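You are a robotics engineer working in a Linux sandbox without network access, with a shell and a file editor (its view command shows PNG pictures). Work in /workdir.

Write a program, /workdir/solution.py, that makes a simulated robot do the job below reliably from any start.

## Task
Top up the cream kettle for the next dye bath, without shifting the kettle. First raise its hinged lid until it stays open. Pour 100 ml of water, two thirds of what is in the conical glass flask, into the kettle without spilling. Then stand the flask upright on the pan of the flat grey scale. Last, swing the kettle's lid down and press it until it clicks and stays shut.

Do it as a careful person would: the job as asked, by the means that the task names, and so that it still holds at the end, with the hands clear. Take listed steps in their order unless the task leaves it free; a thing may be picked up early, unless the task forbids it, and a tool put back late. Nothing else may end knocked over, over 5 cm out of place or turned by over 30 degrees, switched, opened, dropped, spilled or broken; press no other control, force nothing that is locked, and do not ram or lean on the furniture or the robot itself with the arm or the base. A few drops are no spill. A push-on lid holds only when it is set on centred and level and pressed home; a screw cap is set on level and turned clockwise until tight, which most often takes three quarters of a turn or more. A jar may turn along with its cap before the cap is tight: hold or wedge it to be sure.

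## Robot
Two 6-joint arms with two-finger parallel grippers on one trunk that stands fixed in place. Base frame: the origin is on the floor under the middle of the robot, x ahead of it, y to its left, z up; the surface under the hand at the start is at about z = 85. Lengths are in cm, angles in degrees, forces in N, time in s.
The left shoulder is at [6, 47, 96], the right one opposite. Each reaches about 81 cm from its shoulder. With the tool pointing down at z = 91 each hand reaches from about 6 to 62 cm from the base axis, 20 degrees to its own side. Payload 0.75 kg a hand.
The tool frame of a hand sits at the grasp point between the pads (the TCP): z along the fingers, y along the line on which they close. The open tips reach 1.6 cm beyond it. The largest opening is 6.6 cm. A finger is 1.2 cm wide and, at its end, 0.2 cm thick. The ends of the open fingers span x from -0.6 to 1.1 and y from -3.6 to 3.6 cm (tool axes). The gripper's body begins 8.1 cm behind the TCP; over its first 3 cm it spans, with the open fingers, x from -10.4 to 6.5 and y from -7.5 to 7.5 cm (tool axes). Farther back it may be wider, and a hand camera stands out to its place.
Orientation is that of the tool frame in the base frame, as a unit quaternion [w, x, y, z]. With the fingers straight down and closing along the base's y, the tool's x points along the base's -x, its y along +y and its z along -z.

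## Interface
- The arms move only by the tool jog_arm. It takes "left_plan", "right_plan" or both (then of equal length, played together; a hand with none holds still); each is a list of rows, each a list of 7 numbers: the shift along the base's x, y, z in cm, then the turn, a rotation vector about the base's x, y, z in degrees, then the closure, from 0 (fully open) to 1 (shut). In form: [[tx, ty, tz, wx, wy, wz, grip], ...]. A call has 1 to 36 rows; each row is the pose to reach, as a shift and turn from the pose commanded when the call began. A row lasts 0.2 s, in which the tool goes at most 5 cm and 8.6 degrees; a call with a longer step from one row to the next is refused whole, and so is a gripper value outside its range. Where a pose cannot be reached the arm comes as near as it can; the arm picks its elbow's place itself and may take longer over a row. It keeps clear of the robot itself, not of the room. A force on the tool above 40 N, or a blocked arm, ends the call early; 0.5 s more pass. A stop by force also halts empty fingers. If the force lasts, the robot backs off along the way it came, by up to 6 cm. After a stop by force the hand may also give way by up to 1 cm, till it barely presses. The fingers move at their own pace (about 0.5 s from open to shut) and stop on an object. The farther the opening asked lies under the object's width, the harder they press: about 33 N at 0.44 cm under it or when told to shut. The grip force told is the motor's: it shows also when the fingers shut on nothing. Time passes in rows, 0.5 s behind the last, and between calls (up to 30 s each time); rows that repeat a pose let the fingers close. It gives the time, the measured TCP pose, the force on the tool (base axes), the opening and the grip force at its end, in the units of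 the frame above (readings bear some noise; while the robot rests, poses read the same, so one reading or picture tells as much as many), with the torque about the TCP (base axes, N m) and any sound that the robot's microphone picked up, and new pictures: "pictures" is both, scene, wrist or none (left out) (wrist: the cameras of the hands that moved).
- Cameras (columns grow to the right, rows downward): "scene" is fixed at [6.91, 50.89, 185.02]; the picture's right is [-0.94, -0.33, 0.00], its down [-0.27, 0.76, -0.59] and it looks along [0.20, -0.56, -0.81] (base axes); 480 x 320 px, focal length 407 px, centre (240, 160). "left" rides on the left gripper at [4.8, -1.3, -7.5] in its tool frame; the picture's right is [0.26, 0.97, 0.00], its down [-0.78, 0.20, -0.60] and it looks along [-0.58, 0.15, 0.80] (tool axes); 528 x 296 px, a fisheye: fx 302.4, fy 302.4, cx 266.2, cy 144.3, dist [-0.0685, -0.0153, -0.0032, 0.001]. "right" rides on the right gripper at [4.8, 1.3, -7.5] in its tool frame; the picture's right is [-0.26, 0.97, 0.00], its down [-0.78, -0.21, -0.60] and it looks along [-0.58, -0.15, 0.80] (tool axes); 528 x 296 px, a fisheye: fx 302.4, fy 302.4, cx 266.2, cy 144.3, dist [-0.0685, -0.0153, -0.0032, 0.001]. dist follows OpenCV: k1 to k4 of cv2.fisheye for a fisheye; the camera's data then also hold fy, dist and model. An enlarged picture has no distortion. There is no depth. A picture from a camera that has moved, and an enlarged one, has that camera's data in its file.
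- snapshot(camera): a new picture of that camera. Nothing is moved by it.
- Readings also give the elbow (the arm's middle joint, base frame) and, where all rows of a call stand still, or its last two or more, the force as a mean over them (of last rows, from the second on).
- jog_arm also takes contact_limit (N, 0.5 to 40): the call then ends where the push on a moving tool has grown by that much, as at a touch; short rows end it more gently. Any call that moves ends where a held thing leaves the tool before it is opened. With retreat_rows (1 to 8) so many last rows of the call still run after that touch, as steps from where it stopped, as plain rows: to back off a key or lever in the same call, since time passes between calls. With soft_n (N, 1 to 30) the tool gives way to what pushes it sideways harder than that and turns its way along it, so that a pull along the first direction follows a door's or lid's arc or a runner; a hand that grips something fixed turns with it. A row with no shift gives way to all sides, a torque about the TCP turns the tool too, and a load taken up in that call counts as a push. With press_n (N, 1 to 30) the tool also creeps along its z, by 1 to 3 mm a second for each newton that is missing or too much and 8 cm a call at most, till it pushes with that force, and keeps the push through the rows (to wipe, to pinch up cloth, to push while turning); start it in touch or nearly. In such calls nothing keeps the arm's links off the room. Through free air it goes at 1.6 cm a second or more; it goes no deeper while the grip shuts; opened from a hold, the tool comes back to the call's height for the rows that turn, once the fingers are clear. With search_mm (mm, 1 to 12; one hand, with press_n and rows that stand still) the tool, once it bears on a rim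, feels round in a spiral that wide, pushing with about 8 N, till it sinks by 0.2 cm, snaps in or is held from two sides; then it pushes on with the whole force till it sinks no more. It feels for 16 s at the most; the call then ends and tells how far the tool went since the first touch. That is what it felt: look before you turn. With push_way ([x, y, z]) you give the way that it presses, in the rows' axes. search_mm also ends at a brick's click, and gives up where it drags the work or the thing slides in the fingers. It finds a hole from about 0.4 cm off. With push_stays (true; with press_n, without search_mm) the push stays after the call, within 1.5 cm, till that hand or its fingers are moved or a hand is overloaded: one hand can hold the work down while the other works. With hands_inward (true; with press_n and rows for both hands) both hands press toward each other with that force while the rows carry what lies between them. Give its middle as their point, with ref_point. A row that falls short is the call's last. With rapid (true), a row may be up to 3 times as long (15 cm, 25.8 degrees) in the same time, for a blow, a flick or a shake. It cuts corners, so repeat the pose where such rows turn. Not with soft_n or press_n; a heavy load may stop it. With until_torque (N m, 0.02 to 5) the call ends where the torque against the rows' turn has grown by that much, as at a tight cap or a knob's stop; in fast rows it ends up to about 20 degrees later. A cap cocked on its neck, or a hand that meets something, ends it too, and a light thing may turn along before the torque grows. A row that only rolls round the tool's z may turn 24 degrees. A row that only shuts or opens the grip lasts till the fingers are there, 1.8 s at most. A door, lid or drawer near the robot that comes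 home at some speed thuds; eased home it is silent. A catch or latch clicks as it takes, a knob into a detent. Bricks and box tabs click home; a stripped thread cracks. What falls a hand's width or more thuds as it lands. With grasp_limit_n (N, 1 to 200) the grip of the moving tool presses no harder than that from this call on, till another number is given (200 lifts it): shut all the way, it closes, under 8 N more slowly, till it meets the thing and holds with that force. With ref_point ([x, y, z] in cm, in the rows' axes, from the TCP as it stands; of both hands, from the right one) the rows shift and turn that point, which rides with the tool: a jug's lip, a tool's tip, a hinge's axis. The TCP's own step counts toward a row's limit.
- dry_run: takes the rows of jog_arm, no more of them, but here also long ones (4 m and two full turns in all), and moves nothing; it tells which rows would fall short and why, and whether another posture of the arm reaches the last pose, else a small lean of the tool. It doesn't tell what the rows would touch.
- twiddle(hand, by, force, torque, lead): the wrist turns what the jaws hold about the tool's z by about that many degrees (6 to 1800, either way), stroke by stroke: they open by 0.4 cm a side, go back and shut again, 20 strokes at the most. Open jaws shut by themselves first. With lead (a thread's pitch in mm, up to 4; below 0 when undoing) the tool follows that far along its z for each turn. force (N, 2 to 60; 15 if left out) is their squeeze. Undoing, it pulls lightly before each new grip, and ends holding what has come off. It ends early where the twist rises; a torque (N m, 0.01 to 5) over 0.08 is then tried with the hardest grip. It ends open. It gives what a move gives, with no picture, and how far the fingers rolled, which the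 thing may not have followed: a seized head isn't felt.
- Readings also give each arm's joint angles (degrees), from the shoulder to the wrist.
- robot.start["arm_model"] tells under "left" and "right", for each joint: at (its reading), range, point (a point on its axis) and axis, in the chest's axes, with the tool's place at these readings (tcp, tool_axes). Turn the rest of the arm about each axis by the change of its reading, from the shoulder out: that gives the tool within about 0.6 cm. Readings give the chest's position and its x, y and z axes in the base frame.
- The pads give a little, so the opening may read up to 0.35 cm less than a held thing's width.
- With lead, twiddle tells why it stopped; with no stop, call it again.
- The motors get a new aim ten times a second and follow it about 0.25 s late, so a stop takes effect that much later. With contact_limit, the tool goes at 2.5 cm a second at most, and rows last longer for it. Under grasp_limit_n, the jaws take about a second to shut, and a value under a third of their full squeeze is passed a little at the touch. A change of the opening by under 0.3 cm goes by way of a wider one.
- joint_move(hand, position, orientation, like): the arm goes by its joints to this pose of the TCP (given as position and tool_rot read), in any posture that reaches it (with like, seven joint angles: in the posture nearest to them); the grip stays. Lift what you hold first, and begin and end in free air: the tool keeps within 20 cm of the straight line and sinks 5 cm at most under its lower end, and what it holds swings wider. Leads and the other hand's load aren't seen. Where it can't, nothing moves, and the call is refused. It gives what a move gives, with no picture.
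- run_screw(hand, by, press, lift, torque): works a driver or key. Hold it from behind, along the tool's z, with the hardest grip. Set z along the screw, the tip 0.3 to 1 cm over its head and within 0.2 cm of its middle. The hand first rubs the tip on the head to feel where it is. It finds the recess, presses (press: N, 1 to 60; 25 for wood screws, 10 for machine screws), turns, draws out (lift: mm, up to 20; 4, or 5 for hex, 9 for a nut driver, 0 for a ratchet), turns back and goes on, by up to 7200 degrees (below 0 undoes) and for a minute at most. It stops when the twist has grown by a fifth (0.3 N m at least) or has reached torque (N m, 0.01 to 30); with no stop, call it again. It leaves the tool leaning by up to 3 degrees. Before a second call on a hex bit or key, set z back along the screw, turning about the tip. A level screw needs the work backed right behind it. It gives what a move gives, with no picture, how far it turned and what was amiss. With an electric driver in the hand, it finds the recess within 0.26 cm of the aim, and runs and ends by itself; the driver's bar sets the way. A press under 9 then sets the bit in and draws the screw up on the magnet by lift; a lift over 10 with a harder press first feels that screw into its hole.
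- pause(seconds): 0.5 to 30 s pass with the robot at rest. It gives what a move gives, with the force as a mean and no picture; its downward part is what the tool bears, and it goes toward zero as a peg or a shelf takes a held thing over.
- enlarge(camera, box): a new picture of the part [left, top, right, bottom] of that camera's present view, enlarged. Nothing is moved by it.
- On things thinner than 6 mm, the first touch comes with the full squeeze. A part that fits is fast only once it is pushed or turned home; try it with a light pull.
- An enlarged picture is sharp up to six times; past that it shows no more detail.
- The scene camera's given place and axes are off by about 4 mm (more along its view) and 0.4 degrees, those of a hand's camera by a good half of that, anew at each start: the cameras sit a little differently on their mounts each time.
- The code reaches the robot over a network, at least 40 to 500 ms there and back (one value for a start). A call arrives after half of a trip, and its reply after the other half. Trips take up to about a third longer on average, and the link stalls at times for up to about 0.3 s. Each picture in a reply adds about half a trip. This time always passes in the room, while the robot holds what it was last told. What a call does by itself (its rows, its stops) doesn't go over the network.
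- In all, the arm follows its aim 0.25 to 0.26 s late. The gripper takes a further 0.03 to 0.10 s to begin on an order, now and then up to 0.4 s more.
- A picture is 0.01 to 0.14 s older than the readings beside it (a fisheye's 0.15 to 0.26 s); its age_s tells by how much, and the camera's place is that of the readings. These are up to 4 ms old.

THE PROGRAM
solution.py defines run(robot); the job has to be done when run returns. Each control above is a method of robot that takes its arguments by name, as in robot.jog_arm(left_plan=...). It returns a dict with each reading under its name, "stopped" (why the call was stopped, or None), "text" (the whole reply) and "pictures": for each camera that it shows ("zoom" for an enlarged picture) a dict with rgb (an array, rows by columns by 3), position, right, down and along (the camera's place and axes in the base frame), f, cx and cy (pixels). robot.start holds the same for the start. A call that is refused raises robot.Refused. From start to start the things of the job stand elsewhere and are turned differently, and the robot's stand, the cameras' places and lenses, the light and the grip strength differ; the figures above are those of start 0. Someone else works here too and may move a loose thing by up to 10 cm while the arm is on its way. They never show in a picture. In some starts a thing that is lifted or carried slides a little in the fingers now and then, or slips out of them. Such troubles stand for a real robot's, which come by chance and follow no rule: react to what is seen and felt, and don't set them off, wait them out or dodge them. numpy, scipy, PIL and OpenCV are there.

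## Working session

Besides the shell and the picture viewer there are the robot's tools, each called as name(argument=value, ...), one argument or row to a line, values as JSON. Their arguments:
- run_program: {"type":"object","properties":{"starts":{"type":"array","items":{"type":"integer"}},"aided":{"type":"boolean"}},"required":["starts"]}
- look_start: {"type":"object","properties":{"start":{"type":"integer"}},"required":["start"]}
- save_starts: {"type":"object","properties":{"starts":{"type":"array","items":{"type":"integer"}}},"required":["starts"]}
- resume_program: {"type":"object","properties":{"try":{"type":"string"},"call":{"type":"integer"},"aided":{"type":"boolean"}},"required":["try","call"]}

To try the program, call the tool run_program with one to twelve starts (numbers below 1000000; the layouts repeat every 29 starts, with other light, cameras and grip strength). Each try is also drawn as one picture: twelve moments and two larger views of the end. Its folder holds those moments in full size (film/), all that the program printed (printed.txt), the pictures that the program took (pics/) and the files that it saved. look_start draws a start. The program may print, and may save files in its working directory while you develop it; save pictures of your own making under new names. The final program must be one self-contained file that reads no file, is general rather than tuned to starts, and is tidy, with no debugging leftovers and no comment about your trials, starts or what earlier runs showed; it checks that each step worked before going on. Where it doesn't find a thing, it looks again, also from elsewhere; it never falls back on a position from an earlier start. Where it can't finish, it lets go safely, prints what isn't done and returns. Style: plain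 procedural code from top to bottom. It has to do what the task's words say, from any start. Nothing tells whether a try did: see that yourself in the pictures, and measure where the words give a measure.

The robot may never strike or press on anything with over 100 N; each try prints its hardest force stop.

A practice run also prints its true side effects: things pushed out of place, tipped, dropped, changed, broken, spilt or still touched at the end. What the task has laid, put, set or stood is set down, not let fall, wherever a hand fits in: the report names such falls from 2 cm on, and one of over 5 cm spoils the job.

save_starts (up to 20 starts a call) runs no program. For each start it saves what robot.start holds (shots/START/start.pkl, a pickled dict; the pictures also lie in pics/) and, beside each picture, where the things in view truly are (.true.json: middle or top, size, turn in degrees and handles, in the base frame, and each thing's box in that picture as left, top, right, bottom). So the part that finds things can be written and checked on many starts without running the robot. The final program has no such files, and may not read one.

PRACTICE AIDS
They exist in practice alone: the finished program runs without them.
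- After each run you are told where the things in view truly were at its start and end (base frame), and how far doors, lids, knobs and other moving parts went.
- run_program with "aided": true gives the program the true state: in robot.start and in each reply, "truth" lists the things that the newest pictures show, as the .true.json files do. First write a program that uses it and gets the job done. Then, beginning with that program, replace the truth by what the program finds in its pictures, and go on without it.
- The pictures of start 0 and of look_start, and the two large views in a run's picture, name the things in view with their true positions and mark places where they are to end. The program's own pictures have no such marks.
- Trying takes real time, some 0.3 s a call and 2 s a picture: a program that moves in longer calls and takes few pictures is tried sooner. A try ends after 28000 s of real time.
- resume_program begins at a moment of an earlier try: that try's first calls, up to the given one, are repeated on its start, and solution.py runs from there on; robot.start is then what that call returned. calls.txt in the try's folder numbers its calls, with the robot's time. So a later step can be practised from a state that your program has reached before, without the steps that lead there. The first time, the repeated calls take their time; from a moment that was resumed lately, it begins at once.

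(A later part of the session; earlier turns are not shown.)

run_program(
  starts=[3,12],
  aided=true,
)

```text
start 3: the program crashed; ended at 134 s after 96 calls; force stops 0; side effects: flask tipped; flask is still touched; picture: runs/022_start3/film.png
truly, at the start (base frame, cm): kettle lid middle [38.0, 11.5, 104.9], turned to -0.0 degrees (shut 0.0, open 82.0); conical flask middle [28.9, -35.0, 92.2], turned 40.0 degrees; kettle middle [38.9, 14.2, 94.8], turned 72.0 degrees; yarn scale pan top [45.8, -15.0, 86.8], turned -90.0 degrees; wad of wool waste middle [29.5, -50.5, 85.7], turned 10.0 degrees; wad of wool waste middle [35.0, -53.5, 85.7], turned -40.0 degrees; wad of wool waste middle [41.0, -51.5, 85.7], turned -90.0 degrees; empty paper tube middle [50.0, -64.0, 86.4], turned 90.0 degrees; yarn scale tare button middle [35.4, -20.5, 86.9], slid to -0.0 (shut 0.0, open 0.2); lint roller middle [60.2, -34.9, 87.6], turned 0.0 degrees; threaded madder yarn cop middle [70.0, -59.0, 101.8], turned -90.0 degrees; rust yarn cop middle [53.5, 72.5, 87.6], turned 83.0 degrees
truly, at the end (base frame, cm): kettle lid middle [39.3, 16.4, 110.6], turned to 81.9 degrees (shut 0.0, open 82.0); conical flask middle [41.7, 4.1, 113.5], turned 31.0 degrees; kettle middle [38.7, 14.3, 94.8], turned 72.0 degrees; yarn scale pan top [45.8, -15.0, 86.8], turned -90.0 degrees; kettle switch middle [48.7, 13.6, 87.2], turned to 0.0 degrees (shut 0.0, open 14.0); yarn scale middle [44.0, -15.0, 85.9], turned -90.0 degrees; navy yarn ball middle [60.6, 22.6, 87.3], turned -173.0 degrees; yarn scale tare button middle [35.4, -20.5, 86.9], slid to -0.0 (shut 0.0, open 0.2); denim heather yarn cop middle [70.5, 18.5, 87.5], turned -70.0 degrees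; silver marl yarn cop middle [73.7, 23.2, 91.9], turned 83.0 degrees
truly, parts that move: kettle lid turns from 0 (shut) to 82 (open) degrees: -0 at the start, -0 to 81.9 on the way, 81.9 at the end; yarn scale tare button slides from 0 (shut) to 2 (open) mm: -0 at the start, -0 to -0 on the way, -0 at the end; kettle switch turns from 0 (shut) to 14 (open) degrees: -0 at the start, -0 to -0 on the way, 0 at the end; lint roller drum turns from 0 (shut) to 360 (open) degrees: -0 at the start, -0 to -0 on the way, -0 at the end; left bench drawer slides from 0 (shut) to 330 (open) mm: 0 at the start, 0 to 0 on the way, 0 at the end; stapler arm turns from 0 (shut) to 9 (open) degrees: -0 at the start, -0 to -0 on the way, -0 at the end
Traceback (most recent call last):
  File "solution.py", line 1260, in run
    top_up()
    ~~~~~~^^
  File "solution.py", line 1324, in g
    L('>>',name); r=f(*a,**k); L('<<',name,str(r)[:60] if name in('water_left','lid_angle','has_moved','pour','pinch_knob') else '',TR())
                    ~^^^^^^^^
  File "solution.py", line 1240, in top_up
    reached = pour(tilt)
  File "solution.py", line 1324, in g
    L('>>',name); r=f(*a,**k); L('<<',name,str(r)[:60] if name in('water_left','lid_angle','has_moved','pour','pinch_knob') else '',TR())
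                    ~^^^^^^^^
  File "solution.py", line 1187, in pour
    carry(np.linspace(joints('right'), joints('right') + roll, 4)[1:])
    ~~~~~^^^^^^^^^^^^^^^^^^^^^^^^^^^^^^^^^^^^^^^^^^^^^^^^^^^^^^^^^^^^^
  File "solution.py", line 1101, in carry
    need(path, 'there is no way on for the flask')
    ~~~~^^^^^^^^^^^^^^^^^^^^^^^^^^^^^^^^^^^^^^^^^^
  File "solution.py", line 585, in need
    if not condition:
           ^^^^^^^^^
ValueError: The truth value of an array with more than one element is ambiguous. Use a.any() or a.all()

start 12: the program crashed; ended at 139 s after 106 calls; force stops 0; side effects: flask tipped; flask is still touched; picture: runs/022_start12/film.png
truly, at the start (base frame, cm): kettle lid middle [31.9, 16.5, 104.9], turned to -0.0 degrees (shut 0.0, open 82.0); conical flask middle [34.0, -38.5, 92.2], turned 151.0 degrees; kettle middle [32.7, 13.8, 94.8], turned -74.0 degrees; yarn scale pan top [45.8, -15.0, 86.8], turned -90.0 degrees; wad of wool waste middle [29.5, -50.5, 85.7], turned 10.0 degrees; wad of wool waste middle [35.0, -53.5, 85.7], turned -40.0 degrees; wad of wool waste middle [41.0, -51.5, 85.7], turned -90.0 degrees; empty paper tube middle [50.0, -64.0, 86.4], turned 90.0 degrees; yarn scale tare button middle [35.4, -20.5, 86.9], slid to -0.0 (shut 0.0, open 0.2); lint roller middle [60.2, -34.9, 87.6], turned 0.0 degrees; threaded madder yarn cop middle [70.0, -59.0, 101.8], turned -90.0 degrees; rust yarn cop middle [53.5, 72.5, 87.6], turned 83.0 degrees
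truly, at the end (base frame, cm): kettle lid middle [33.1, 12.4, 110.5], turned to 74.2 degrees (shut 0.0, open 82.0); conical flask middle [35.8, 11.5, 123.4], turned -132.0 degrees; kettle middle [32.7, 13.8, 94.8], turned -74.0 degrees; yarn scale pan top [45.8, -15.0, 86.8], turned -90.0 degrees; kettle switch middle [24.0, 8.8, 87.2], turned to 0.0 degrees (shut 0.0, open 14.0); rust yarn cop middle [53.5, 72.5, 87.6], turned 83.0 degrees
truly, parts that move: kettle lid turns from 0 (shut) to 82 (open) degrees: -0 at the start, -0 to 74.3 on the way, 74.2 at the end; yarn scale tare button slides from 0 (shut) to 2 (open) mm: -0 at the start, -0 to -0 on the way, -0 at the end; lint roller drum turns from 0 (shut) to 360 (open) degrees: -0 at the start, -0 to -0 on the way, -0 at the end; kettle switch turns from 0 (shut) to 14 (open) degrees: -0 at the start, -0 to -0 on the way, 0 at the end; stapler arm turns from 0 (shut) to 9 (open) degrees: -0 at the start, -0 to -0 on the way, -0 at the end
Traceback (most recent call last):
  File "solution.py", line 1260, in run
    top_up()
    ~~~~~~^^
  File "solution.py", line 1324, in g
    L('>>',name); r=f(*a,**k); L('<<',name,str(r)[:60] if name in('water_left','lid_angle','has_moved','pour','pinch_knob') else '',TR())
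                    ~^^^^^^^^
  File "solution.py", line 1240, in top_up
    reached = pour(tilt)
  File "solution.py", line 1324, in g
    L('>>',name); r=f(*a,**k); L('<<',name,str(r)[:60] if name in('water_left','lid_angle','has_moved','pour','pinch_knob') else '',TR())
                    ~^^^^^^^^
  File "solution.py", line 1187, in pour
    carry(np.linspace(joints('right'), joints('right') + roll, 4)[1:])
    ~~~~~^^^^^^^^^^^^^^^^^^^^^^^^^^^^^^^^^^^^^^^^^^^^^^^^^^^^^^^^^^^^^
  File "solution.py", line 1101, in carry
    need(path, 'there is no way on for the flask')
    ~~~~^^^^^^^^^^^^^^^^^^^^^^^^^^^^^^^^^^^^^^^^^^
  File "solution.py", line 585, in need
    if not condition:
           ^^^^^^^^^
ValueError: The truth value of an array with more than one element is ambiguous. Use a.any() or a.all()
```

```bash
cd /workdir; sed -i "s/carry(np.linspace(joints('right'), joints('right') + roll, 4)\[1:\])/carry([joints('right') + roll * share for share in (.3, .7, 1)])/" src/p6.py; sed -n '/>> pinch_knob/,/SAVED open_lid/p' runs/022_start12/log.txt | cut -c1-230; grep "HOLD\|<< has\|<< check" runs/022_start12/log.txt | cut -c1-200 | tail -12
```

```text
[39.5] >> pinch_knob
[41.2]  call 37 jog_arm right 2 q [83, 51, 41, -66, 52, -104] F [-4.6, -25.6, -4.1] w 4.59 0.1  
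[41.2]   drive miss [-0.16, 0.02, 0.03, 0.12, -0.29, 0.23] dq [-3.0, 4.8, -6.4, 1.7, -2.7, -3.0] lag [-0.19, -0.27, -1.36, 0.08, -0.2, -0.51]
[42.4]  call 38 jog_arm right 2 q [81, 56, 34, -65, 52, -108] F [-5.6, -27.6, -5.0] w 4.59 0.1  
[42.4]   drive miss [-0.1, 0.06, 0.0, -0.1, 0.06, 0.05] dq [-1.9, 4.6, -6.8, 1.5, -0.8, -3.3] lag [-0.21, -0.17, -1.85, 0.43, -0.16, -1.03]
[43.4]  call 39 jog_arm right 1 q [81, 56, 33, -64, 52, -108] F [-4.5, -30.3, -5.5] w 4.59 0.0  
[43.4]   drive miss [0.05, -0.2, 0.08, 0.26, 0.14, 0.17] dq [0.0, 0.6, -1.3, 0.5, -0.1, -0.7] lag [-0.21, -0.63, -1.03, 0.28, -0.06, -0.85]
[44.3]  call 40 jog_arm right 1 q [81, 56, 34, -64, 52, -108] F [5.7, 32.7, 1.8] w 4.59 0.0  
[44.3]   drive miss [0.2, 0.16, -0.11, -0.33, 0.12, 0.54] dq [0.0, -0.7, 0.9, -0.3, 0.5, 0.7] lag [-0.21, -3.24, 0.05, -0.18, 0.02, -0.24]
[45.3]  call 41 jog_arm right 1 q [81, 56, 33, -64, 52, -109] F [-4.6, -26.4, -4.0] w 4.59 0.0  
[45.3]   drive miss [0.07, -0.07, -0.05, 0.15, -0.22, -0.2] dq [0.0, 0.3, -0.5, 0.7, -0.3, -1.3] lag [-0.21, -0.69, -0.62, -0.27, -0.22, -0.07]
[45.3]  fit 13 right 22.1 q 0.56
[46.7]  call 43 jog_arm right 1 q [81, 56, 33, -64, 52, -108] F [6.3, 33.2, 2.8] w 4.59 0.1  
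[46.7]   drive miss [-0.12, -0.49, -0.19, 0.47, -0.1, -0.01] dq [0.5, -0.1, 0.4, -0.4, 0.0, 0.8] lag [-0.13, -3.65, 0.77, -0.55, -0.22, 0.1]
[47.7]  call 44 jog_arm right 1 q [81, 55, 34, -64, 52, -108] F [5.1, 34.1, 2.7] w 4.59 0.0  
[47.7]   drive miss [0.09, 0.04, -0.14, -0.06, -0.0, -0.18] dq [-0.3, -0.7, 1.0, -0.4, 0.1, 0.2] lag [-0.28, -3.36, 0.5, -0.52, -0.32, 0.25]
[48.7]  call 45 jog_arm right 1 q [81, 55, 34, -65, 52, -107] F [-4.4, -24.4, -3.4] w 4.59 0.1  
[48.7]   drive miss [0.09, 0.15, 0.06, -0.09, 0.25, -0.1] dq [-0.2, 0.1, 0.1, -0.4, -0.3, 0.4] lag [-0.15, -0.5, -1.0, -0.12, -0.06, -0.01]
[49.7]  call 46 jog_arm right 1 q [81, 55, 34, -65, 52, -107] F [-4.5, -28.2, -4.9] w 4.59 0.1  
[49.7]   drive miss [0.05, 0.13, 0.09, -0.09, 0.25, -0.0] dq [0.0, 0.1, -0.1, 0.0, 0.0, 0.1] lag [-0.01, -0.42, -1.27, 0.16, 0.18, -0.43]
[49.7]  fit 14 right 22.1 q 0.56
[51.1]  call 48 jog_arm right 1 q [81, 56, 34, -64, 52, -108] F [-3.7, -30.0, -5.4] w 4.59 0.1  
[51.1]   drive miss [0.13, 0.09, 0.07, -0.03, -0.02, 0.28] dq [0.0, 0.1, -0.6, 0.7, 0.2, -0.5] lag [0.13, -0.45, -1.0, -0.07, 0.19, -0.35]
[52.0]  call 49 jog_arm right 1 q [81, 56, 35, -65, 52, -107] F [2.1, 7.5, 4.6] w 4.59 0.0  
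[52.0]   drive miss [-0.51, 0.12, 0.19, -0.37, -0.29, -0.38] dq [0.1, 0.1, 0.9, -0.5, 0.1, 0.4] lag [0.17, -0.55, -0.13, -0.25, 0.09, -0.34]
[53.2]  call 50 jog_arm right 2 q [81, 55, 34, -64, 52, -108] F [-1.2, -1.6, -7.1] w 4.59 0.1  
[53.2]   drive miss [0.3, 0.03, -0.23, 0.14, 0.05, -0.04] dq [0.1, -0.6, -0.4, 0.4, -0.1, -0.6] lag [0.07, -2.89, -1.23, -0.19, -0.05, -0.08]
[54.2]  call 51 jog_arm right 1 q [81, 56, 33, -64, 52, -108] F [-3.8, -26.6, -4.1] w 4.59 0.1  
[54.2]   drive miss [0.3, -0.13, -0.11, 0.18, 0.13, 0.08] dq [0.0, 0.6, -1.0, 0.2, 0.1, -0.3] lag [0.07, -0.57, -0.47, -0.57, -0.15, 0.23]
[54.2]  fit 15 right 22.1 q 0.59
[55.6]  call 53 jog_arm right 1 q [81, 56, 34, -65, 52, -108] F [3.6, 23.1, -0.5] w 4.59 0.1  
[55.6]   drive miss [-0.08, -0.03, 0.03, -0.11, 0.01, -0.21] dq [0.0, 0.1, 0.7, -0.5, 0.0, 0.6] lag [0.07, -3.08, 0.05, -0.51, -0.19, 0.39]
[55.6]  fit 16 right 22.1 q 0.57
[57.0]  call 55 jog_arm right 1 q [81, 56, 34, -64, 52, -108] F [4.2, 20.8, -1.8] w 4.59 0.0  
[57.0]   drive miss [-0.19, -0.06, 0.03, -0.01, -0.24, 0.1] dq [0.0, -0.1, 0.0, 0.4, 0.0, 0.0] lag [0.07, -3.23, 0.12, -0.41, -0.26, 0.39]
[58.0]  call 56 jog_arm right 1 q [81, 56, 34, -65, 52, -108] F [3.7, 20.0, -1.2] w 4.59 0.2  
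[58.0]   drive miss [0.0, -0.11, -0.09, 0.04, 0.14, 0.01] dq [0.1, -0.1, 0.0, -0.4, 0.0, 0.1] lag [-0.03, -3.28, 0.19, -0.33, -0.33, 0.29]
[58.9]  call 57 jog_arm right 1 q [81, 55, 34, -65, 52, -107] F [1.5, 19.0, -1.7] w 4.59 0.3  
[58.9]   drive miss [0.09, 0.02, -0.08, 0.03, 0.29, 0.01] dq [-0.1, -0.3, 0.5, -0.3, -0.2, 0.3] lag [-0.2, -2.98, -0.24, 0.08, -0.2, -0.53]
[59.9]  call 58 jog_arm right 1 q [81, 56, 34, -64, 52, -108] F [-3.5, -28.8, -4.0] w 4.59 0.0  
[59.9]   drive miss [-0.33, 0.11, 0.15, -0.31, -0.3, -0.71] dq [-0.1, 0.4, -0.2, 0.5, 0.3, -0.9] lag [-0.1, -0.72, -0.7, 0.06, 0.02, -0.07]
[59.9]  fit 17 right 22.1 q 0.56
[61.3]  call 60 jog_arm right 1 q [81, 56, 34, -64, 52, -108] F [-0.8, -1.5, -7.8] w 4.59 0.1  
[61.3]   drive miss [0.08, 0.03, 0.04, -0.09, 0.04, 0.16] dq [0.0, 0.0, -0.5, 0.0, -0.1, 0.5] lag [-0.1, -3.42, -0.35, -0.41, -0.31, 0.45]
[61.3]  fit 18 right 22.1 q 0.56
[64.7]  call 62 jog_arm right 3 q [81, 55, 34, -65, 52, -107] F [3.5, 27.4, 0.6] w 2.19 9.9  
[64.7] << pinch_knob [-0.15178176 -0.12788418  0.1439021 ] {'lid': 0.6, 'kettle': [31.9, 16.5, -74.0], 'flask': [34.0, -38.5, 92.2, 0.0], 'scale': [44.0, -15.0, 0.0]}
[64.7] << take_knob  {'lid': 0.6, 'kettle': [31.9, 16.5, -74.0], 'flask': [34.0, -38.5, 92.2, 0.0], 'scale': [44.0, -15.0, 0.0]}
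[64.7] >> swing
[70.8]  call 63 jog_arm right 27 q [76, 37, 75, -123, 50, 23] F [5.8, 21.0, -3.5] w 2.16 8.4  
[70.8]   drive miss [-0.07, 0.26, 0.07, -0.45, -0.07, 0.37] dq [-5.1, -18.2, 41.4, -58.2, -1.6, 129.9] lag [-0.15, -3.1, -0.07, -0.8, 0.28, 0.29]
[70.8] << swing  {'lid': 74.0, 'kettle': [31.9, 16.5, -74.0], 'flask': [34.0, -38.5, 92.2, 0.0], 'scale': [44.0, -15.0, 0.0]}
[70.8] >> let_go_of_knob
[72.8]  call 64 jog_arm right 3 q [76, 37, 75, -123, 50, 23] F [0.5, -2.7, -0.9] w 4.64 0.1  
[74.2]  call 65 jog_arm right 3 q [81, 31, 88, -122, 57, 26] F [3.9, 18.0, -2.0] w 4.64 0.1  
[74.2]   drive miss [0.01, -0.29, 0.17, 0.3, -0.08, 0.8] dq [5.1, -6.5, 12.5, 0.3, 7.3, 3.7] lag [0.29, -2.63, 0.22, 0.28, 0.28, -0.16]
[74.2] << let_go_of_knob  {'lid': 74.3, 'kettle': [31.9, 16.5, -74.0], 'flask': [34.0, -38.5, 92.2, 0.0], 'scale': [44.0, -15.0, 0.0]}
[76.0]  call 66 pause right 0 q [81, 31, 88, -122, 57, 26] F [3.8, 16.0, -2.5] w 4.64 0.2  
[76.0] >> lid_angle
[76.0]  fit 19 scene 14.0 q 0.61
[76.0] << lid_angle 77.0 {'lid': 74.3, 'kettle': [31.9, 16.5, -74.0], 'flask': [34.0, -38.5, 92.2, 0.0], 'scale': [44.0, -15.0, 0.0]}
[78.4]  call 68 joint_move right 0 q [54, 15, 83, -80, 66, 16] F [-0.5, -0.2, -8.7] w 4.64 0.1  
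[80.2]  call 69 joint_move right 0 q [26, 0, 79, -39, 75, 6] F [-0.3, -0.4, -9.9] w 4.64 0.1  
[81.9]  call 70 joint_move right 0 q [-1, -15, 75, 2, 84, -3] F [1.2, 2.4, -10.7] w 4.64 0.1  
[81.9] << open_lid  {'lid': 74.3, 'kettle': [31.9, 16.5, -74.0], 'flask': [34.0, -38.5, 92.2, 0.0], 'scale': [44.0, -15.0, 0.0]}
[81.9] SAVED open_lid after call 70
[94.9] << has_moved False {'lid': 74.3, 'kettle': [31.9, 16.5, -74.0], 'flask': [34.0, -38.5, 92.2, 0.0], 'scale': [44.0, -15.0, 0.0]}
[108.2] << has_moved False {'lid': 74.3, 'kettle': [31.9, 16.5, -74.0], 'flask': [34.0, -38.5, 92.2, 0.0], 'scale': [44.0, -15.0, 0.0]}
[110.0] << has_moved False {'lid': 74.3, 'kettle': [31.9, 16.5, -74.0], 'flask': [34.0, -38.5, 92.2, 0.0], 'scale': [44.0, -15.0, 0.0]}
[116.2] << check_hold  {'lid': 74.3, 'kettle': [31.9, 16.5, -74.0], 'flask': [33.8, -38.6, 99.4, 0.0], 'scale': [44.0, -15.0, 0.0]}
[116.2] HOLD [-0.11, -0.0, 0.2, 0.0, 0.0, 0.0] slope 10.82 pose [33.1, -38.65, 99.49] 0.15
[116.2] << has_moved False {'lid': 74.3, 'kettle': [31.9, 16.5, -74.0], 'flask': [33.8, -38.6, 99.4, 0.0], 'scale': [44.0, -15.0, 0.0]}
[124.4] << has_moved False {'lid': 74.3, 'kettle': [31.9, 16.5, -74.0], 'flask': [41.7, 7.1, 116.4, 1.0], 'scale': [44.0, -15.0, 0.0]}
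[124.4] << check_hold  {'lid': 74.3, 'kettle': [31.9, 16.5, -74.0], 'flask': [41.7, 7.1, 116.4, 1.0], 'scale': [44.0, -15.0, 0.0]}
[124.4] HOLD [-0.14, 0.0, 0.15, 0.0, 0.0, 0.0] slope 11.08 pose [40.79, 6.93, 116.37] 0.82
[129.3] << has_moved False {'lid': 74.3, 'kettle': [31.9, 16.5, -74.0], 'flask': [37.8, 10.4, 119.7, 62.0], 'scale': [44.0, -15.0, 0.0]}
[129.3] << check_hold  {'lid': 74.3, 'kettle': [31.9, 16.5, -74.0], 'flask': [37.8, 10.4, 119.7, 62.0], 'scale': [44.0, -15.0, 0.0]}
[129.3] HOLD [0.45, -0.0, -0.38, 0.0, 0.0, 0.0] slope 11.61 pose [37.3, 10.68, 119.34] 61.54
```

```bash
cd /workdir && ls && ls src dev && wc -l src/*.py && cat src/p1.py
```

```text
dev
pics
runs
shots
solution.py
src
start0
tab.py
dev:
K.pkl
b.sh
boxes.py
e1.py
e2.py
e3.py
e4.py
e5.py
ed.py
ffit.py
hook.py
kcal.py
kfit.py
kshape.py
lib.py
mont.py
plan.py
t1.py
t10.py
t11.py
t12.py
t2.py
t3.py
t4.py
t5.py
t6.py
t7.py
t8.py
t9.py
vis.py
x1.py
x2.py
x3.py
x4.py
x5.py
x6.py
x7.py
x8.py

src:
p1.py
p2.py
p3.py
p4.py
p5.py
p6.py
  268 src/p1.py
  211 src/p2.py
  343 src/p3.py
  140 src/p4.py
  123 src/p5.py
  177 src/p6.py
 1262 total
"""Top up the kettle from the flask, stand the flask on the scale and shut the lid.

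The things are found by fitting their outlines to the pictures. The same fits correct the arms'
joint readings, so all poses below are true poses (4 x 4, cm) and all angles are in degrees.
"""
import itertools

import cv2
import numpy as np
from numpy.linalg import inv, norm
from scipy.spatial.transform import Rotation

UP = np.array([0., 0., 1.])
TABLE = 85.

# The arms. Joints: waist, upper arm (0 is upright), elbow, forearm roll, wrist pitch, wrist roll.
SHOULDER = {'left': np.array([6., 47., 96.]), 'right': np.array([6., -47., 96.])}
SIDE = {'left': -1, 'right': 1}
UPPER_ARM, FOREARM, HAND = 30.59, 30., 19.97
TOOL_AXES = np.array([[0., 0., 1.], [0., 1., 0.], [-1., 0., 0.]])
LOWEST = np.array([-175., -92.7, 5., -175., -105., -175.])
HIGHEST = np.array([175., 81.3, 166.8, 175., 126., 175.])
PARKED = np.array([0., -15., 75., 0., 85., 0.])
OPENING = 6.6

# The things, each in its own frame on the table. Profiles are (radius, height).
KETTLE_WALL = np.array([(7.94, 1.34), (7.91, 2.72), (7.14, 10.), (5.98, 19.57)])  # handle at +x
LID = np.array([(5.9, 19.6), (5.9, 20.03), (3.56, 20.5), (1.78, 20.65)])
LID_FRONT = -4.28
HINGE = np.array([6.2, 0., 19.9])
KNOB = np.array([-1.28, 0., 22.1])
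KNOB_CAP = np.array([(1., -.42), (1.19, -.15), (1.19, .15), (1., .42)])
LID_OPEN = 82.
FLASK_CONE = np.array([(4.19, .4), (1.7, 10.75)])
FLASK_LIP = np.array([(1.77, 14.2), (1.87, 14.35), (1.77, 14.5)])
FLASK_INSIDE = np.array([(4.16, .27), (1.45, 10.1), (1.45, 14.5)])
SCALE_SIZE = np.array([10.95, 8.45, 1.8])  # half length, half width, height; display at -x
PAN = np.array([1.8, 0., 1.8])
MIDDLE = {'kettle': 14., 'flask': 6., 'scale': 1.8}
RADIUS = {'kettle': 16., 'flask': 10., 'scale': 14.}
FULL_ML, POUR_ML = 150., 100.

now = {}    # the newest readings, and what the program knows of the job
world = {}  # places (x, y, yaw) of the things, and the errors of the arms and cameras
views = []  # the fits that `world` rests on


# ---------------------------------------------------------------------------------- geometry

def rot(vector):
    return cv2.Rodrigues(np.radians(np.asarray(vector, float)))[0]


def rotvec(matrix):
    return np.degrees(cv2.Rodrigues(np.ascontiguousarray(matrix[:3, :3]))[0].ravel())


def unit(v):
    return v / norm(v, axis=-1, keepdims=True)


def heading(azimuth, elevation=0.):
    a, e = np.radians([azimuth, elevation])
    return np.array([np.cos(a) * np.cos(e), np.sin(a) * np.cos(e), np.sin(e)])


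def bearing(v):
    return np.degrees(np.arctan2(v[1], v[0]))


def pose(place=(0, 0, 0), turn=(0, 0, 0)):
    matrix = np.eye(4)
    matrix[:3, :3] = rot(turn) if np.ndim(turn) == 1 else turn
    matrix[:3, 3] = place
    return matrix


def about(point, turn):
    return pose(point, turn) @ pose(-np.asarray(point))


def apply(matrix, points):
    return points @ matrix[:3, :3].T + matrix[:3, 3]


def axes(z, y):
    return np.column_stack([np.cross(y, z), y, z])


def standing(place):
    return pose([place[0], place[1], TABLE], [0, 0, place[2]])


def lid_turn(angle):
    return about(HINGE, [0, angle, 0])


def forward(hand, q):
    """The tool's pose, the elbow and the wrist at these joint angles."""
    upper = rot([0, 0, q[0]]) @ rot([0, q[1] - 90, 0])
    fore = upper @ rot([0, q[2], 0])
    tool = fore @ rot([q[3], 0, 0]) @ rot([0, q[4], 0]) @ rot([q[5], 0, 0])
    elbow = SHOULDER[hand] + UPPER_ARM * upper[:, 0]
    wrist = elbow + FOREARM * fore[:, 0]
    return pose(wrist + HAND * tool[:, 0], tool @ TOOL_AXES), elbow, wrist


def inverse(hand, tool):
    """The postures (wrist bent one way or the other) that put the tool at this pose."""
    w = tool[:3, 3] - HAND * tool[:3, 2] - SHOULDER[hand]
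    d = norm(w)
    if not 10 < d < UPPER_ARM + FOREARM - .3:
        return []
    bend = np.degrees(np.arccos((d * d - UPPER_ARM ** 2 - FOREARM ** 2) / (2 * UPPER_ARM * FOREARM)))
    lean = 90 - np.degrees(np.arcsin(w[2] / d)
                           + np.arccos((UPPER_ARM ** 2 + d * d - FOREARM ** 2) / (2 * UPPER_ARM * d)))
    m = (rot([0, 0, bearing(w)]) @ rot([0, lean - 90 + bend, 0])).T @ tool[:3, :3] @ TOOL_AXES.T
    pitch = np.degrees(np.arccos(np.clip(m[0, 0], -1, 1)))
    return [np.array([bearing(w), lean, bend, bearing([-s * m[2, 0], s * m[1, 0]]), s * pitch,
                      bearing([s * m[0, 2], s * m[0, 1]])]) for s in (1, -1)]


def read_joints(hand):
    j, s = now[hand + '_joint angles'], SIDE[hand]
    return np.array([s * j[0], j[1] + 11.3, j[3] - 11.2, s * j[4], j[5], s * j[6]])


def joints(hand):
    return read_joints(hand) + world[hand][6:]


def tool_pose(hand):
    return forward(hand, joints(hand))[0]


# ------------------------------------------------------------------------------------ shapes

def rings(profile, n=72):
    a = np.linspace(0, 2 * np.pi, n, endpoint=False)
    return np.vstack([np.column_stack([r * np.cos(a), r * np.sin(a), np.full(n, z)]) for r, z in profile])


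def curve(points, gap, closed=False, flat=None):
    """Evenly spaced edge points along a line: rows of place and direction."""
    flat = points if flat is None else flat
    if closed:
        points, flat = np.vstack([points, points[:1]]), np.vstack([flat, flat[:1]])
    run = np.r_[0, np.cumsum(norm(np.diff(flat, axis=0), axis=1))]
    at = np.arange(gap / 2, run[-1], gap)
    here, ahead = (np.column_stack([np.interp(at + d, run, c) for c in points.T]) for d in (0, .02))
    return np.hstack([here, ahead - here])


def outline(points, eye, gap):
    """The edge points round a convex body as seen from the eye."""
    sight = points.mean(0) - eye
    seen = (points - eye) @ axes(unit(sight), unit(np.cross(sight, [.3, .9, .1])))
    flat = seen[:, :2] / seen[:, 2:] * norm(sight)
    hull = cv2.convexHull(flat.astype(np.float32), returnPoints=False)[:, 0]
    return curve(points[hull], gap, True, flat[hull])


def corner(u, v):
    """The signed distance from the region where both u and v are below zero."""
    return np.hypot(np.maximum(u, 0), np.maximum(v, 0)) + np.minimum(np.maximum(u, v), 0)


def kettle_gap(points, angle):
    """How far points of the kettle's frame lie outside its body, handle, lid and knob."""
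    x, y, z = points.T
    body = corner(np.hypot(x, y) - np.interp(z, *KETTLE_WALL.T[::-1]), z - KETTLE_WALL[-1, 1])
    handle = corner(np.hypot(corner(x - 10.4, abs(z - 11) - 4.8) - 2.2, y) - 1.13, 5 - x)
    on_lid = apply(lid_turn(-angle), points)
    x, y, z = on_lid.T
    r = np.hypot(x, y)
    lid = corner(np.maximum(r - LID[0, 0], LID_FRONT - x),
                 np.maximum(LID[0, 1] - z, z - np.interp(r, *LID[:0:-1].T)))
    x, y, z = (on_lid - KNOB).T
    return np.min([body, handle, lid, corner(np.hypot(x, y) - 1.19, abs(z) - .42)], axis=0)


def unhidden(edge, eye, angle):
    rays = edge[:, None, :3] + unit(eye - edge[:, :3])[:, None] * np.arange(.6, 24, .4)[:, None]
    return edge[kettle_gap(rays.reshape(-1, 3), angle).reshape(len(edge), -1).min(1) > -.18]


def facing(edge, eye):
    return ((eye - edge[:, :3]) * edge[:, :3])[:, :2].sum(1) > 0


def lid_edges(eye, angle):
    lid = rings(LID)
    lid[:, 0] = np.maximum(lid[:, 0], LID_FRONT)
    rim = outline(apply(lid_turn(angle), lid), eye, .4)
    if angle < 10:
        rim = rim[~facing(rim, eye) | (rim[:, 0] < LID_FRONT + .3)]
    knob = outline(apply(lid_turn(angle), rings(KNOB_CAP, 36) + KNOB), eye, .2)
    return unhidden(np.vstack([rim, knob]), eye, angle)


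def body_edges(eye, angle):
    wall = outline(rings(KETTLE_WALL), eye, .6)
    wall = wall[(wall[:, 2] < 19.2) & ((wall[:, 0] > -4.2) | (wall[:, 2] < 12))]
    rim = curve(rings(KETTLE_WALL[-1:]), .4, True)
    rim = rim[facing(rim, eye) & (abs(rim[:, 0] - .6) < 4.8)]
    a = np.radians(np.linspace(-55, 55, 45))
    r = 5.98 + 2.11 * np.exp(-(a / .31) ** 2)
    spout = curve(np.column_stack([-r * np.cos(a), r * np.sin(a), np.full(45, 19.55)]), .4)
    grip = curve(np.array([[6.2, 0, 17.7], [10.4, 0, 18], [12.07, 0, 16.4], [12.57, 0, 14.57],
                           [12.57, 0, 5.9], [11.1, 0, 4], [8, 0, 4]]), .7)
    across = np.hstack([1.13 * unit(np.cross(grip[:, 3:], grip[:, :3] - eye)), 0 * grip[:, 3:]])
    parts = [wall, rim, spout, grip + across, grip - across]
    if eye[0] > -3 and angle < 10:
        barrel = rings([(.35, -1.9), (.35, 1.9)], 16)[:, [0, 2, 1]] + HINGE + [.1, 0, .06]
        parts.append(outline(barrel, eye, .4))
    return unhidden(np.vstack(parts), eye, angle)


def water_profile(ml):
    """Bottom and surface of so much water in the upright flask."""
    z = np.linspace(FLASK_INSIDE[0, 1], 8, 200)
    r = np.interp(z, *FLASK_INSIDE.T[::-1])
    held = np.r_[0, np.cumsum(np.pi * (r[1:] * r[:-1]) * np.diff(z))]
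    return np.array([FLASK_INSIDE[0], [np.interp(ml, held, r), np.interp(ml, held, z)]])


def glass_edges(eye, above):
    cone = outline(rings(FLASK_CONE), eye, .3)
    neck = outline(rings([FLASK_CONE[1], (1.7, 14.)]), eye, .3)
    return np.vstack([cone[(cone[:, 2] > above) & (cone[:, 2] < 10.4)],
                      neck[(neck[:, 2] > 11) & (neck[:, 2] < 13.5)], outline(rings(FLASK_LIP), eye, .25)])


def flask_edges(eye, ml):
    water = water_profile(ml)
    sides = outline(rings(water), eye, .3)
    return np.vstack([curve(rings(water[1:]), .3, True), sides[sides[:, 2] < water[1, 1] - .3],
                      glass_edges(eye, water[1, 1] + .5)])


def bare_edges(eye):
    return glass_edges(eye, 0)


def surface_edges(eye, ml):
    surface = curve(rings(water_profile(ml)[1:]), .15, True)
    return surface[facing(surface, eye)]


def scale_plate():
    corners = rings([(2., SCALE_SIZE[2]), (2., SCALE_SIZE[2] - .6)], 40)
    return corners + np.sign(corners + 1e-6) * np.r_[SCALE_SIZE[:2] - 2., 0]


def scale_edges(eye):
    z = SCALE_SIZE[2]
    display = np.array([[-9.85, -3, z], [-7.45, -3, z], [-7.45, 3, z], [-9.85, 3, z]])
    return np.vstack([outline(scale_plate(), eye, .6), curve(display, .4, True),
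                      curve(rings([(.9, z + .15)]) + [-8.6, -5.5, 0], .4, True)])


def edges(thing, eye):
    """The edges that a thing shows to an eye, in its own frame and in its present state."""
    if thing == 'kettle':
        return np.vstack([body_edges(eye, now['lid']), lid_edges(eye, now['lid'])])
    return flask_edges(eye, now['ml']) if thing == 'flask' else scale_edges(eye)
```

```bash
cd /workdir && cat src/p2.py
```

```text
# ---------------------------------------------------------------------------------- pictures

def prepare(camera, picture):
    """Adds brightness and colour layers to a picture, and notes where its camera was told to be."""
    rgb = picture['rgb'].astype(np.float32)
    r, g, b = np.log(rgb + 12).transpose(2, 0, 1)
    layers = np.dstack([np.log(rgb.mean(2) + 12), 1.2 * (r - b), 1.2 * (g - (r + b) / 2)])
    told = pose(picture['position'], np.column_stack([picture[k] for k in ('right', 'down', 'along')]))
    pic = dict(picture, camera=camera, layers=cv2.GaussianBlur(layers, (0, 0), .7), mount=told,
               usable=np.pad(np.ones(np.subtract(r.shape, 6), np.uint8), 3))
    if camera != 'scene':
        pic['joints'] = read_joints(camera)
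        pic['mount'] = inv(forward(camera, pic['joints'])[0]) @ told
        finger = np.array([[.9, 0, 1.9], [-.9, 0, 1.9], [.9, .6, 1.9], [-1.9, 0, -6], [1.9, 0, -4],
                           [1.9, 3.2, -3], [1.9, 3.2, -5.5], [-1.9, 3.2, -6]])
        finger[:, 1] += now[camera + '_gripper_width'] / 2 - .15
        for s in (1, -1):
            uv = project(pic, apply(inv(pic['mount']), finger * [1, s, 1]))
            cv2.fillConvexPoly(pic['usable'], cv2.convexHull(np.clip(uv, -9e3, 9e3).astype(np.int32)), 0)
    return pic


def camera_pose(pic, errors):
    e = errors[pic['camera']]
    mount = pose(pic['mount'][:3, 3] + e[:3], rot(e[3:6]) @ pic['mount'][:3, :3])
    return mount if pic['camera'] == 'scene' else forward(pic['camera'], pic['joints'] + e[6:])[0] @ mount


def project(pic, points):
    """Pixels of points that are given in the camera's frame."""
    xy, z = points[..., :2], points[..., 2:]
    if pic.get('model') == 'fisheye':
        r = norm(xy, axis=-1, keepdims=True) + 1e-9
        t = np.minimum(np.arctan2(r, z), 1.45)
        size = t * np.polyval([*pic['dist'][::-1], 1], t * t) / r
    else:
        size = 1 / np.maximum(z, .5)
    return [pic['cx'], pic['cy']] + pic['f'] * xy * size


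def sample(image, uv, border=cv2.BORDER_REPLICATE):
    return cv2.remap(image, (uv - .5).astype(np.float32), None, cv2.INTER_LINEAR, borderMode=border)


def in_picture(pic, seen, edge):
    """The edge points that the picture shows, their pixels and their normals."""
    uv = project(pic, apply(seen, edge[:, :3]))
    along = unit(project(pic, apply(seen, edge[:, :3] + edge[:, 3:])) - uv + 1e-12)
    shown = sample(pic['usable'], uv[None], cv2.BORDER_CONSTANT)[0] > 0
    return edge[shown, :3], uv[shown], along[shown, ::-1] * [1, -1]


def match(pic, uv, normal, reach):
    """How far along its normal each point's best edge lies, and how clear that edge is."""
    steps = np.arange(-reach - 1, reach + 1.01, .5)
    line = uv[:, None] + normal[:, None] * steps[:, None]
    colour = np.mean([sample(pic['layers'], line + normal[:, None, ::-1] * [k, -k]) for k in range(-2, 3)], 0)
    strength = norm(colour[:, 4:] - colour[:, :-4], axis=2)
    before, here, after = strength[:, :-2], strength[:, 1:-1], strength[:, 2:]
    clear = np.where((here > before) & (here >= after), here / (here + .12), 0)
    best = np.arange(len(uv)), (clear * np.exp(-(steps[3:-3] / reach) ** 2)).argmax(1)
    fine = .5 * (before - after)[best] / ((before - 2 * here + after)[best] - 1e-9)
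    return steps[3:-3][best[1]] + .5 * np.clip(fine, -1, 1), clear[best]


def edge_maps(pic):
    """For twelve directions, how clear an edge of that direction lies near each pixel."""
    if 'maps' not in pic:
        dx, dy = cv2.Sobel(pic['layers'], -1, 1, 0) / 4, cv2.Sobel(pic['layers'], -1, 0, 1) / 4
        slopes = [norm(dx * c + dy * s, axis=2) for c, s, _ in map(heading, range(0, 180, 15))]
        pure = [np.maximum(slopes[k] - slopes[k - 6], 0) * pic['usable'] for k in range(12)]
        pic['maps'] = np.array([cv2.GaussianBlur(m / (m + .12), (0, 0), 1.3) for m in pure], np.float32)
    return pic['maps']


def agreement(pic, seen, edge):
    """How well the picture's edges agree with these."""
    _, uv, normal = in_picture(pic, seen, edge)
    way = np.round(bearing(normal.T) / 15).astype(int) % 12
    return edge_maps(pic)[way, uv[:, 1].astype(int), uv[:, 0].astype(int)].sum() / (len(uv) + 20)


def slide(pic, guesses, shape, span):
    """Slides each guessed pose over the picture by up to span pixels; gives the best."""
    maps = np.pad(edge_maps(pic), ((0, 0), (span, span), (span, span)))
    best = -1, guesses[0]
    for seen in guesses:
        edge = shape(inv(seen)[:3, 3])
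        _, uv, normal = in_picture(pic, seen, edge)
        score = np.zeros((2 * span + 1,) * 2)
        for (u, v), k in zip(uv.astype(int), np.round(bearing(normal.T) / 15).astype(int) % 12):
            score += maps[k, v:v + 2 * span + 1, u:u + 2 * span + 1]
        score /= np.sqrt(len(edge))
        if score.max() > best[0]:
            dv, du = np.subtract(np.unravel_index(score.argmax(), score.shape), span)
            best = score.max(), pose(turn=np.degrees([-dv, du, 0]) / pic['f']) @ seen
    return best[1]


def nudge(step, middle):
    return pose(step[:3]) @ about(middle * UP, step[3:])


def difference(a, b, middle):
    """The step that nudges pose a to pose b."""
    d = inv(a) @ b
    return np.r_[apply(d, middle * UP) - middle * UP, rotvec(d)]


def fit(pic, seen, shape, middle, slack, reaches=(8, 5, 3, 2.5)):
    """Fits a shape's pose in the camera's frame to the picture's edges, within about this slack."""
    start, prior = seen, np.diag(1 / np.square(slack))
    for reach in reaches:
        edge = shape(inv(seen)[:3, 3])
        points, uv, normal = in_picture(pic, seen, edge)
        if len(points) < 30:
            return dict(seen=seen, quality=0.)
        offset, clear = match(pic, uv, normal, reach)
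        slope = np.column_stack([((project(pic, apply(seen, points + d)) - uv) * normal).sum(1) * 100
                                 for d in np.eye(3) / 100])
        slope = np.hstack([slope, np.radians(np.cross(points - middle * UP, slope))])
        pull, step = prior @ difference(seen, start, middle), np.zeros(6)
        for _ in range(6):
            weight = clear ** 2 / (1 + ((slope @ step - offset) / max(.7, reach / 4)) ** 2)
            sure = (slope.T * weight) @ slope
            step = np.linalg.solve(sure + prior, slope.T @ (weight * offset) + pull)
        seen = seen @ nudge(step, middle)
    miss = offset - slope @ step
    return dict(seen=seen, sure=sure, rest=np.linalg.solve(sure + prior / 50, slope.T @ (weight * miss)),
                quality=np.mean(clear * np.exp(-(miss / 1.5) ** 2)) * min(1, 2.5 * len(points) / len(edge)))


def misfit(view, guess):
    seen = inv(camera_pose(view, guess)) @ standing(guess[view['place']])
    return view['weight'] @ (difference(view['seen'], seen, view['middle']) - view['rest'])


def remember(pic, thing, found):
    """Adds a fit to the views, and works out the places and errors that suit all views best."""
    shape_error = np.diag(np.square([.04, .04, .04, .15, .15, .3]))
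    values, vectors = np.linalg.eigh(inv(inv(found['sure'] / 2 + 1e-6 * np.eye(6)) + shape_error))
    views.append(dict(found, place=thing, middle=MIDDLE[thing], camera=pic['camera'], mount=pic['mount'],
                      joints=pic.get('joints'), weight=(vectors * np.sqrt(abs(values))).T))
    spread = {'scene': [.5] * 3 + [.3] * 3, 'left': [.18] * 3 + [.2] * 3 + [2.5] * 6}
    spread['right'] = spread['left']
    ends = np.cumsum([len(v) for v in world.values()])
    columns = {name: np.arange(end - len(world[name]), end) for name, end in zip(world, ends)}
    prior = np.concatenate([1 / np.square(spread.get(name, [30.] * 3)) for name in world])
    for trust in (30, 10, 4, 4):
        total = np.diag(prior)
        pull = -prior * np.concatenate([v * (name in spread) for name, v in world.items()])
        for view in views:
            miss, slope = misfit(view, world), np.zeros((6, len(prior)))
            for name in (view['camera'], view['place']):
                for column, d in zip(columns[name], np.eye(len(world[name])) / 50):
                    slope[:, column] = 50 * (misfit(view, {**world, name: world[name] + d}) - miss)
            weight = 1 / (1 + (norm(miss) / trust) ** 2)
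            total += weight * slope.T @ slope
            pull -= weight * slope.T @ miss
        step = np.linalg.solve(total, pull)
        for name in world:
            world[name] = world[name] + step[columns[name]]


def forget(thing):
    """A thing has left its place. Its old views still tell of the arms' errors."""
    if thing in world:
        former = f'{thing} before view {len(views)}'
        world[former] = world.pop(thing)
        for view in views:
            if view['place'] == thing:
                view['place'] = former


def blob(thing, eye):
    """The border of the patch by which a thing stands out from the bench."""
    if thing == 'kettle':
        wall = outline(rings(KETTLE_WALL), eye, 1.5)
        rim = outline(rings(KETTLE_WALL[-1:]), eye, 1.) * [1, 1, 1, -1, -1, -1]
        return np.vstack([wall[wall[:, 2] < 19], rim[unit(rim[:, :2]) @ unit(eye[:2]) > .3]])
    if thing == 'flask':
        return outline(rings(water_profile(now['ml'])), eye, .6)
    return outline(scale_plate(), eye, 1.5)


def candidates(pic, thing):
    """The likeliest places on the bench: the kettle is lighter than it, water and scale are greyer."""
    camera = camera_pose(pic, world)
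    layer = cv2.GaussianBlur(pic['layers'] @ np.float32([1, 0, 0] if thing == 'kettle' else [.4, -1, 0]),
                             (0, 0), .8)
    gap, band = (.5, .5) if thing == 'flask' else (1., 1.)
    grid = np.array([[x, y, 0] for x in np.arange(-4, 4, gap) for y in np.arange(-4, 4, gap)])
    found = []
    for x, y, yaw in itertools.product(range(20, 70, 8), range(-60, 61, 8),
                                       range(-90, 90, 10) if thing == 'scale' else [0]):
        seen = inv(camera) @ standing([x, y, yaw])
        points, _, normal = in_picture(pic, seen, border := blob(thing, inv(seen)[:3, 3]))
        if len(points) < .6 * len(border):
            continue
        uv = project(pic, apply(seen, points + (grid @ rot([0, 0, yaw]))[:, None]))
        out = normal * band * pic['f'] / norm(seen[:3, 3])
        contrast = np.tanh((sample(layer, uv - out) - sample(layer, uv + out)) / .25)
        score = contrast.mean(1) - .5 * contrast.std(1)
        found.append((score.max(), *(grid[score.argmax()] + [x, y, yaw])))
    places = []
    for _, *place in sorted(found, reverse=True):
        if len(places) < 4 and all(norm(np.subtract(place, other)[:2]) > 4 for other in places):
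            places.append(np.array(place))
    return places
```

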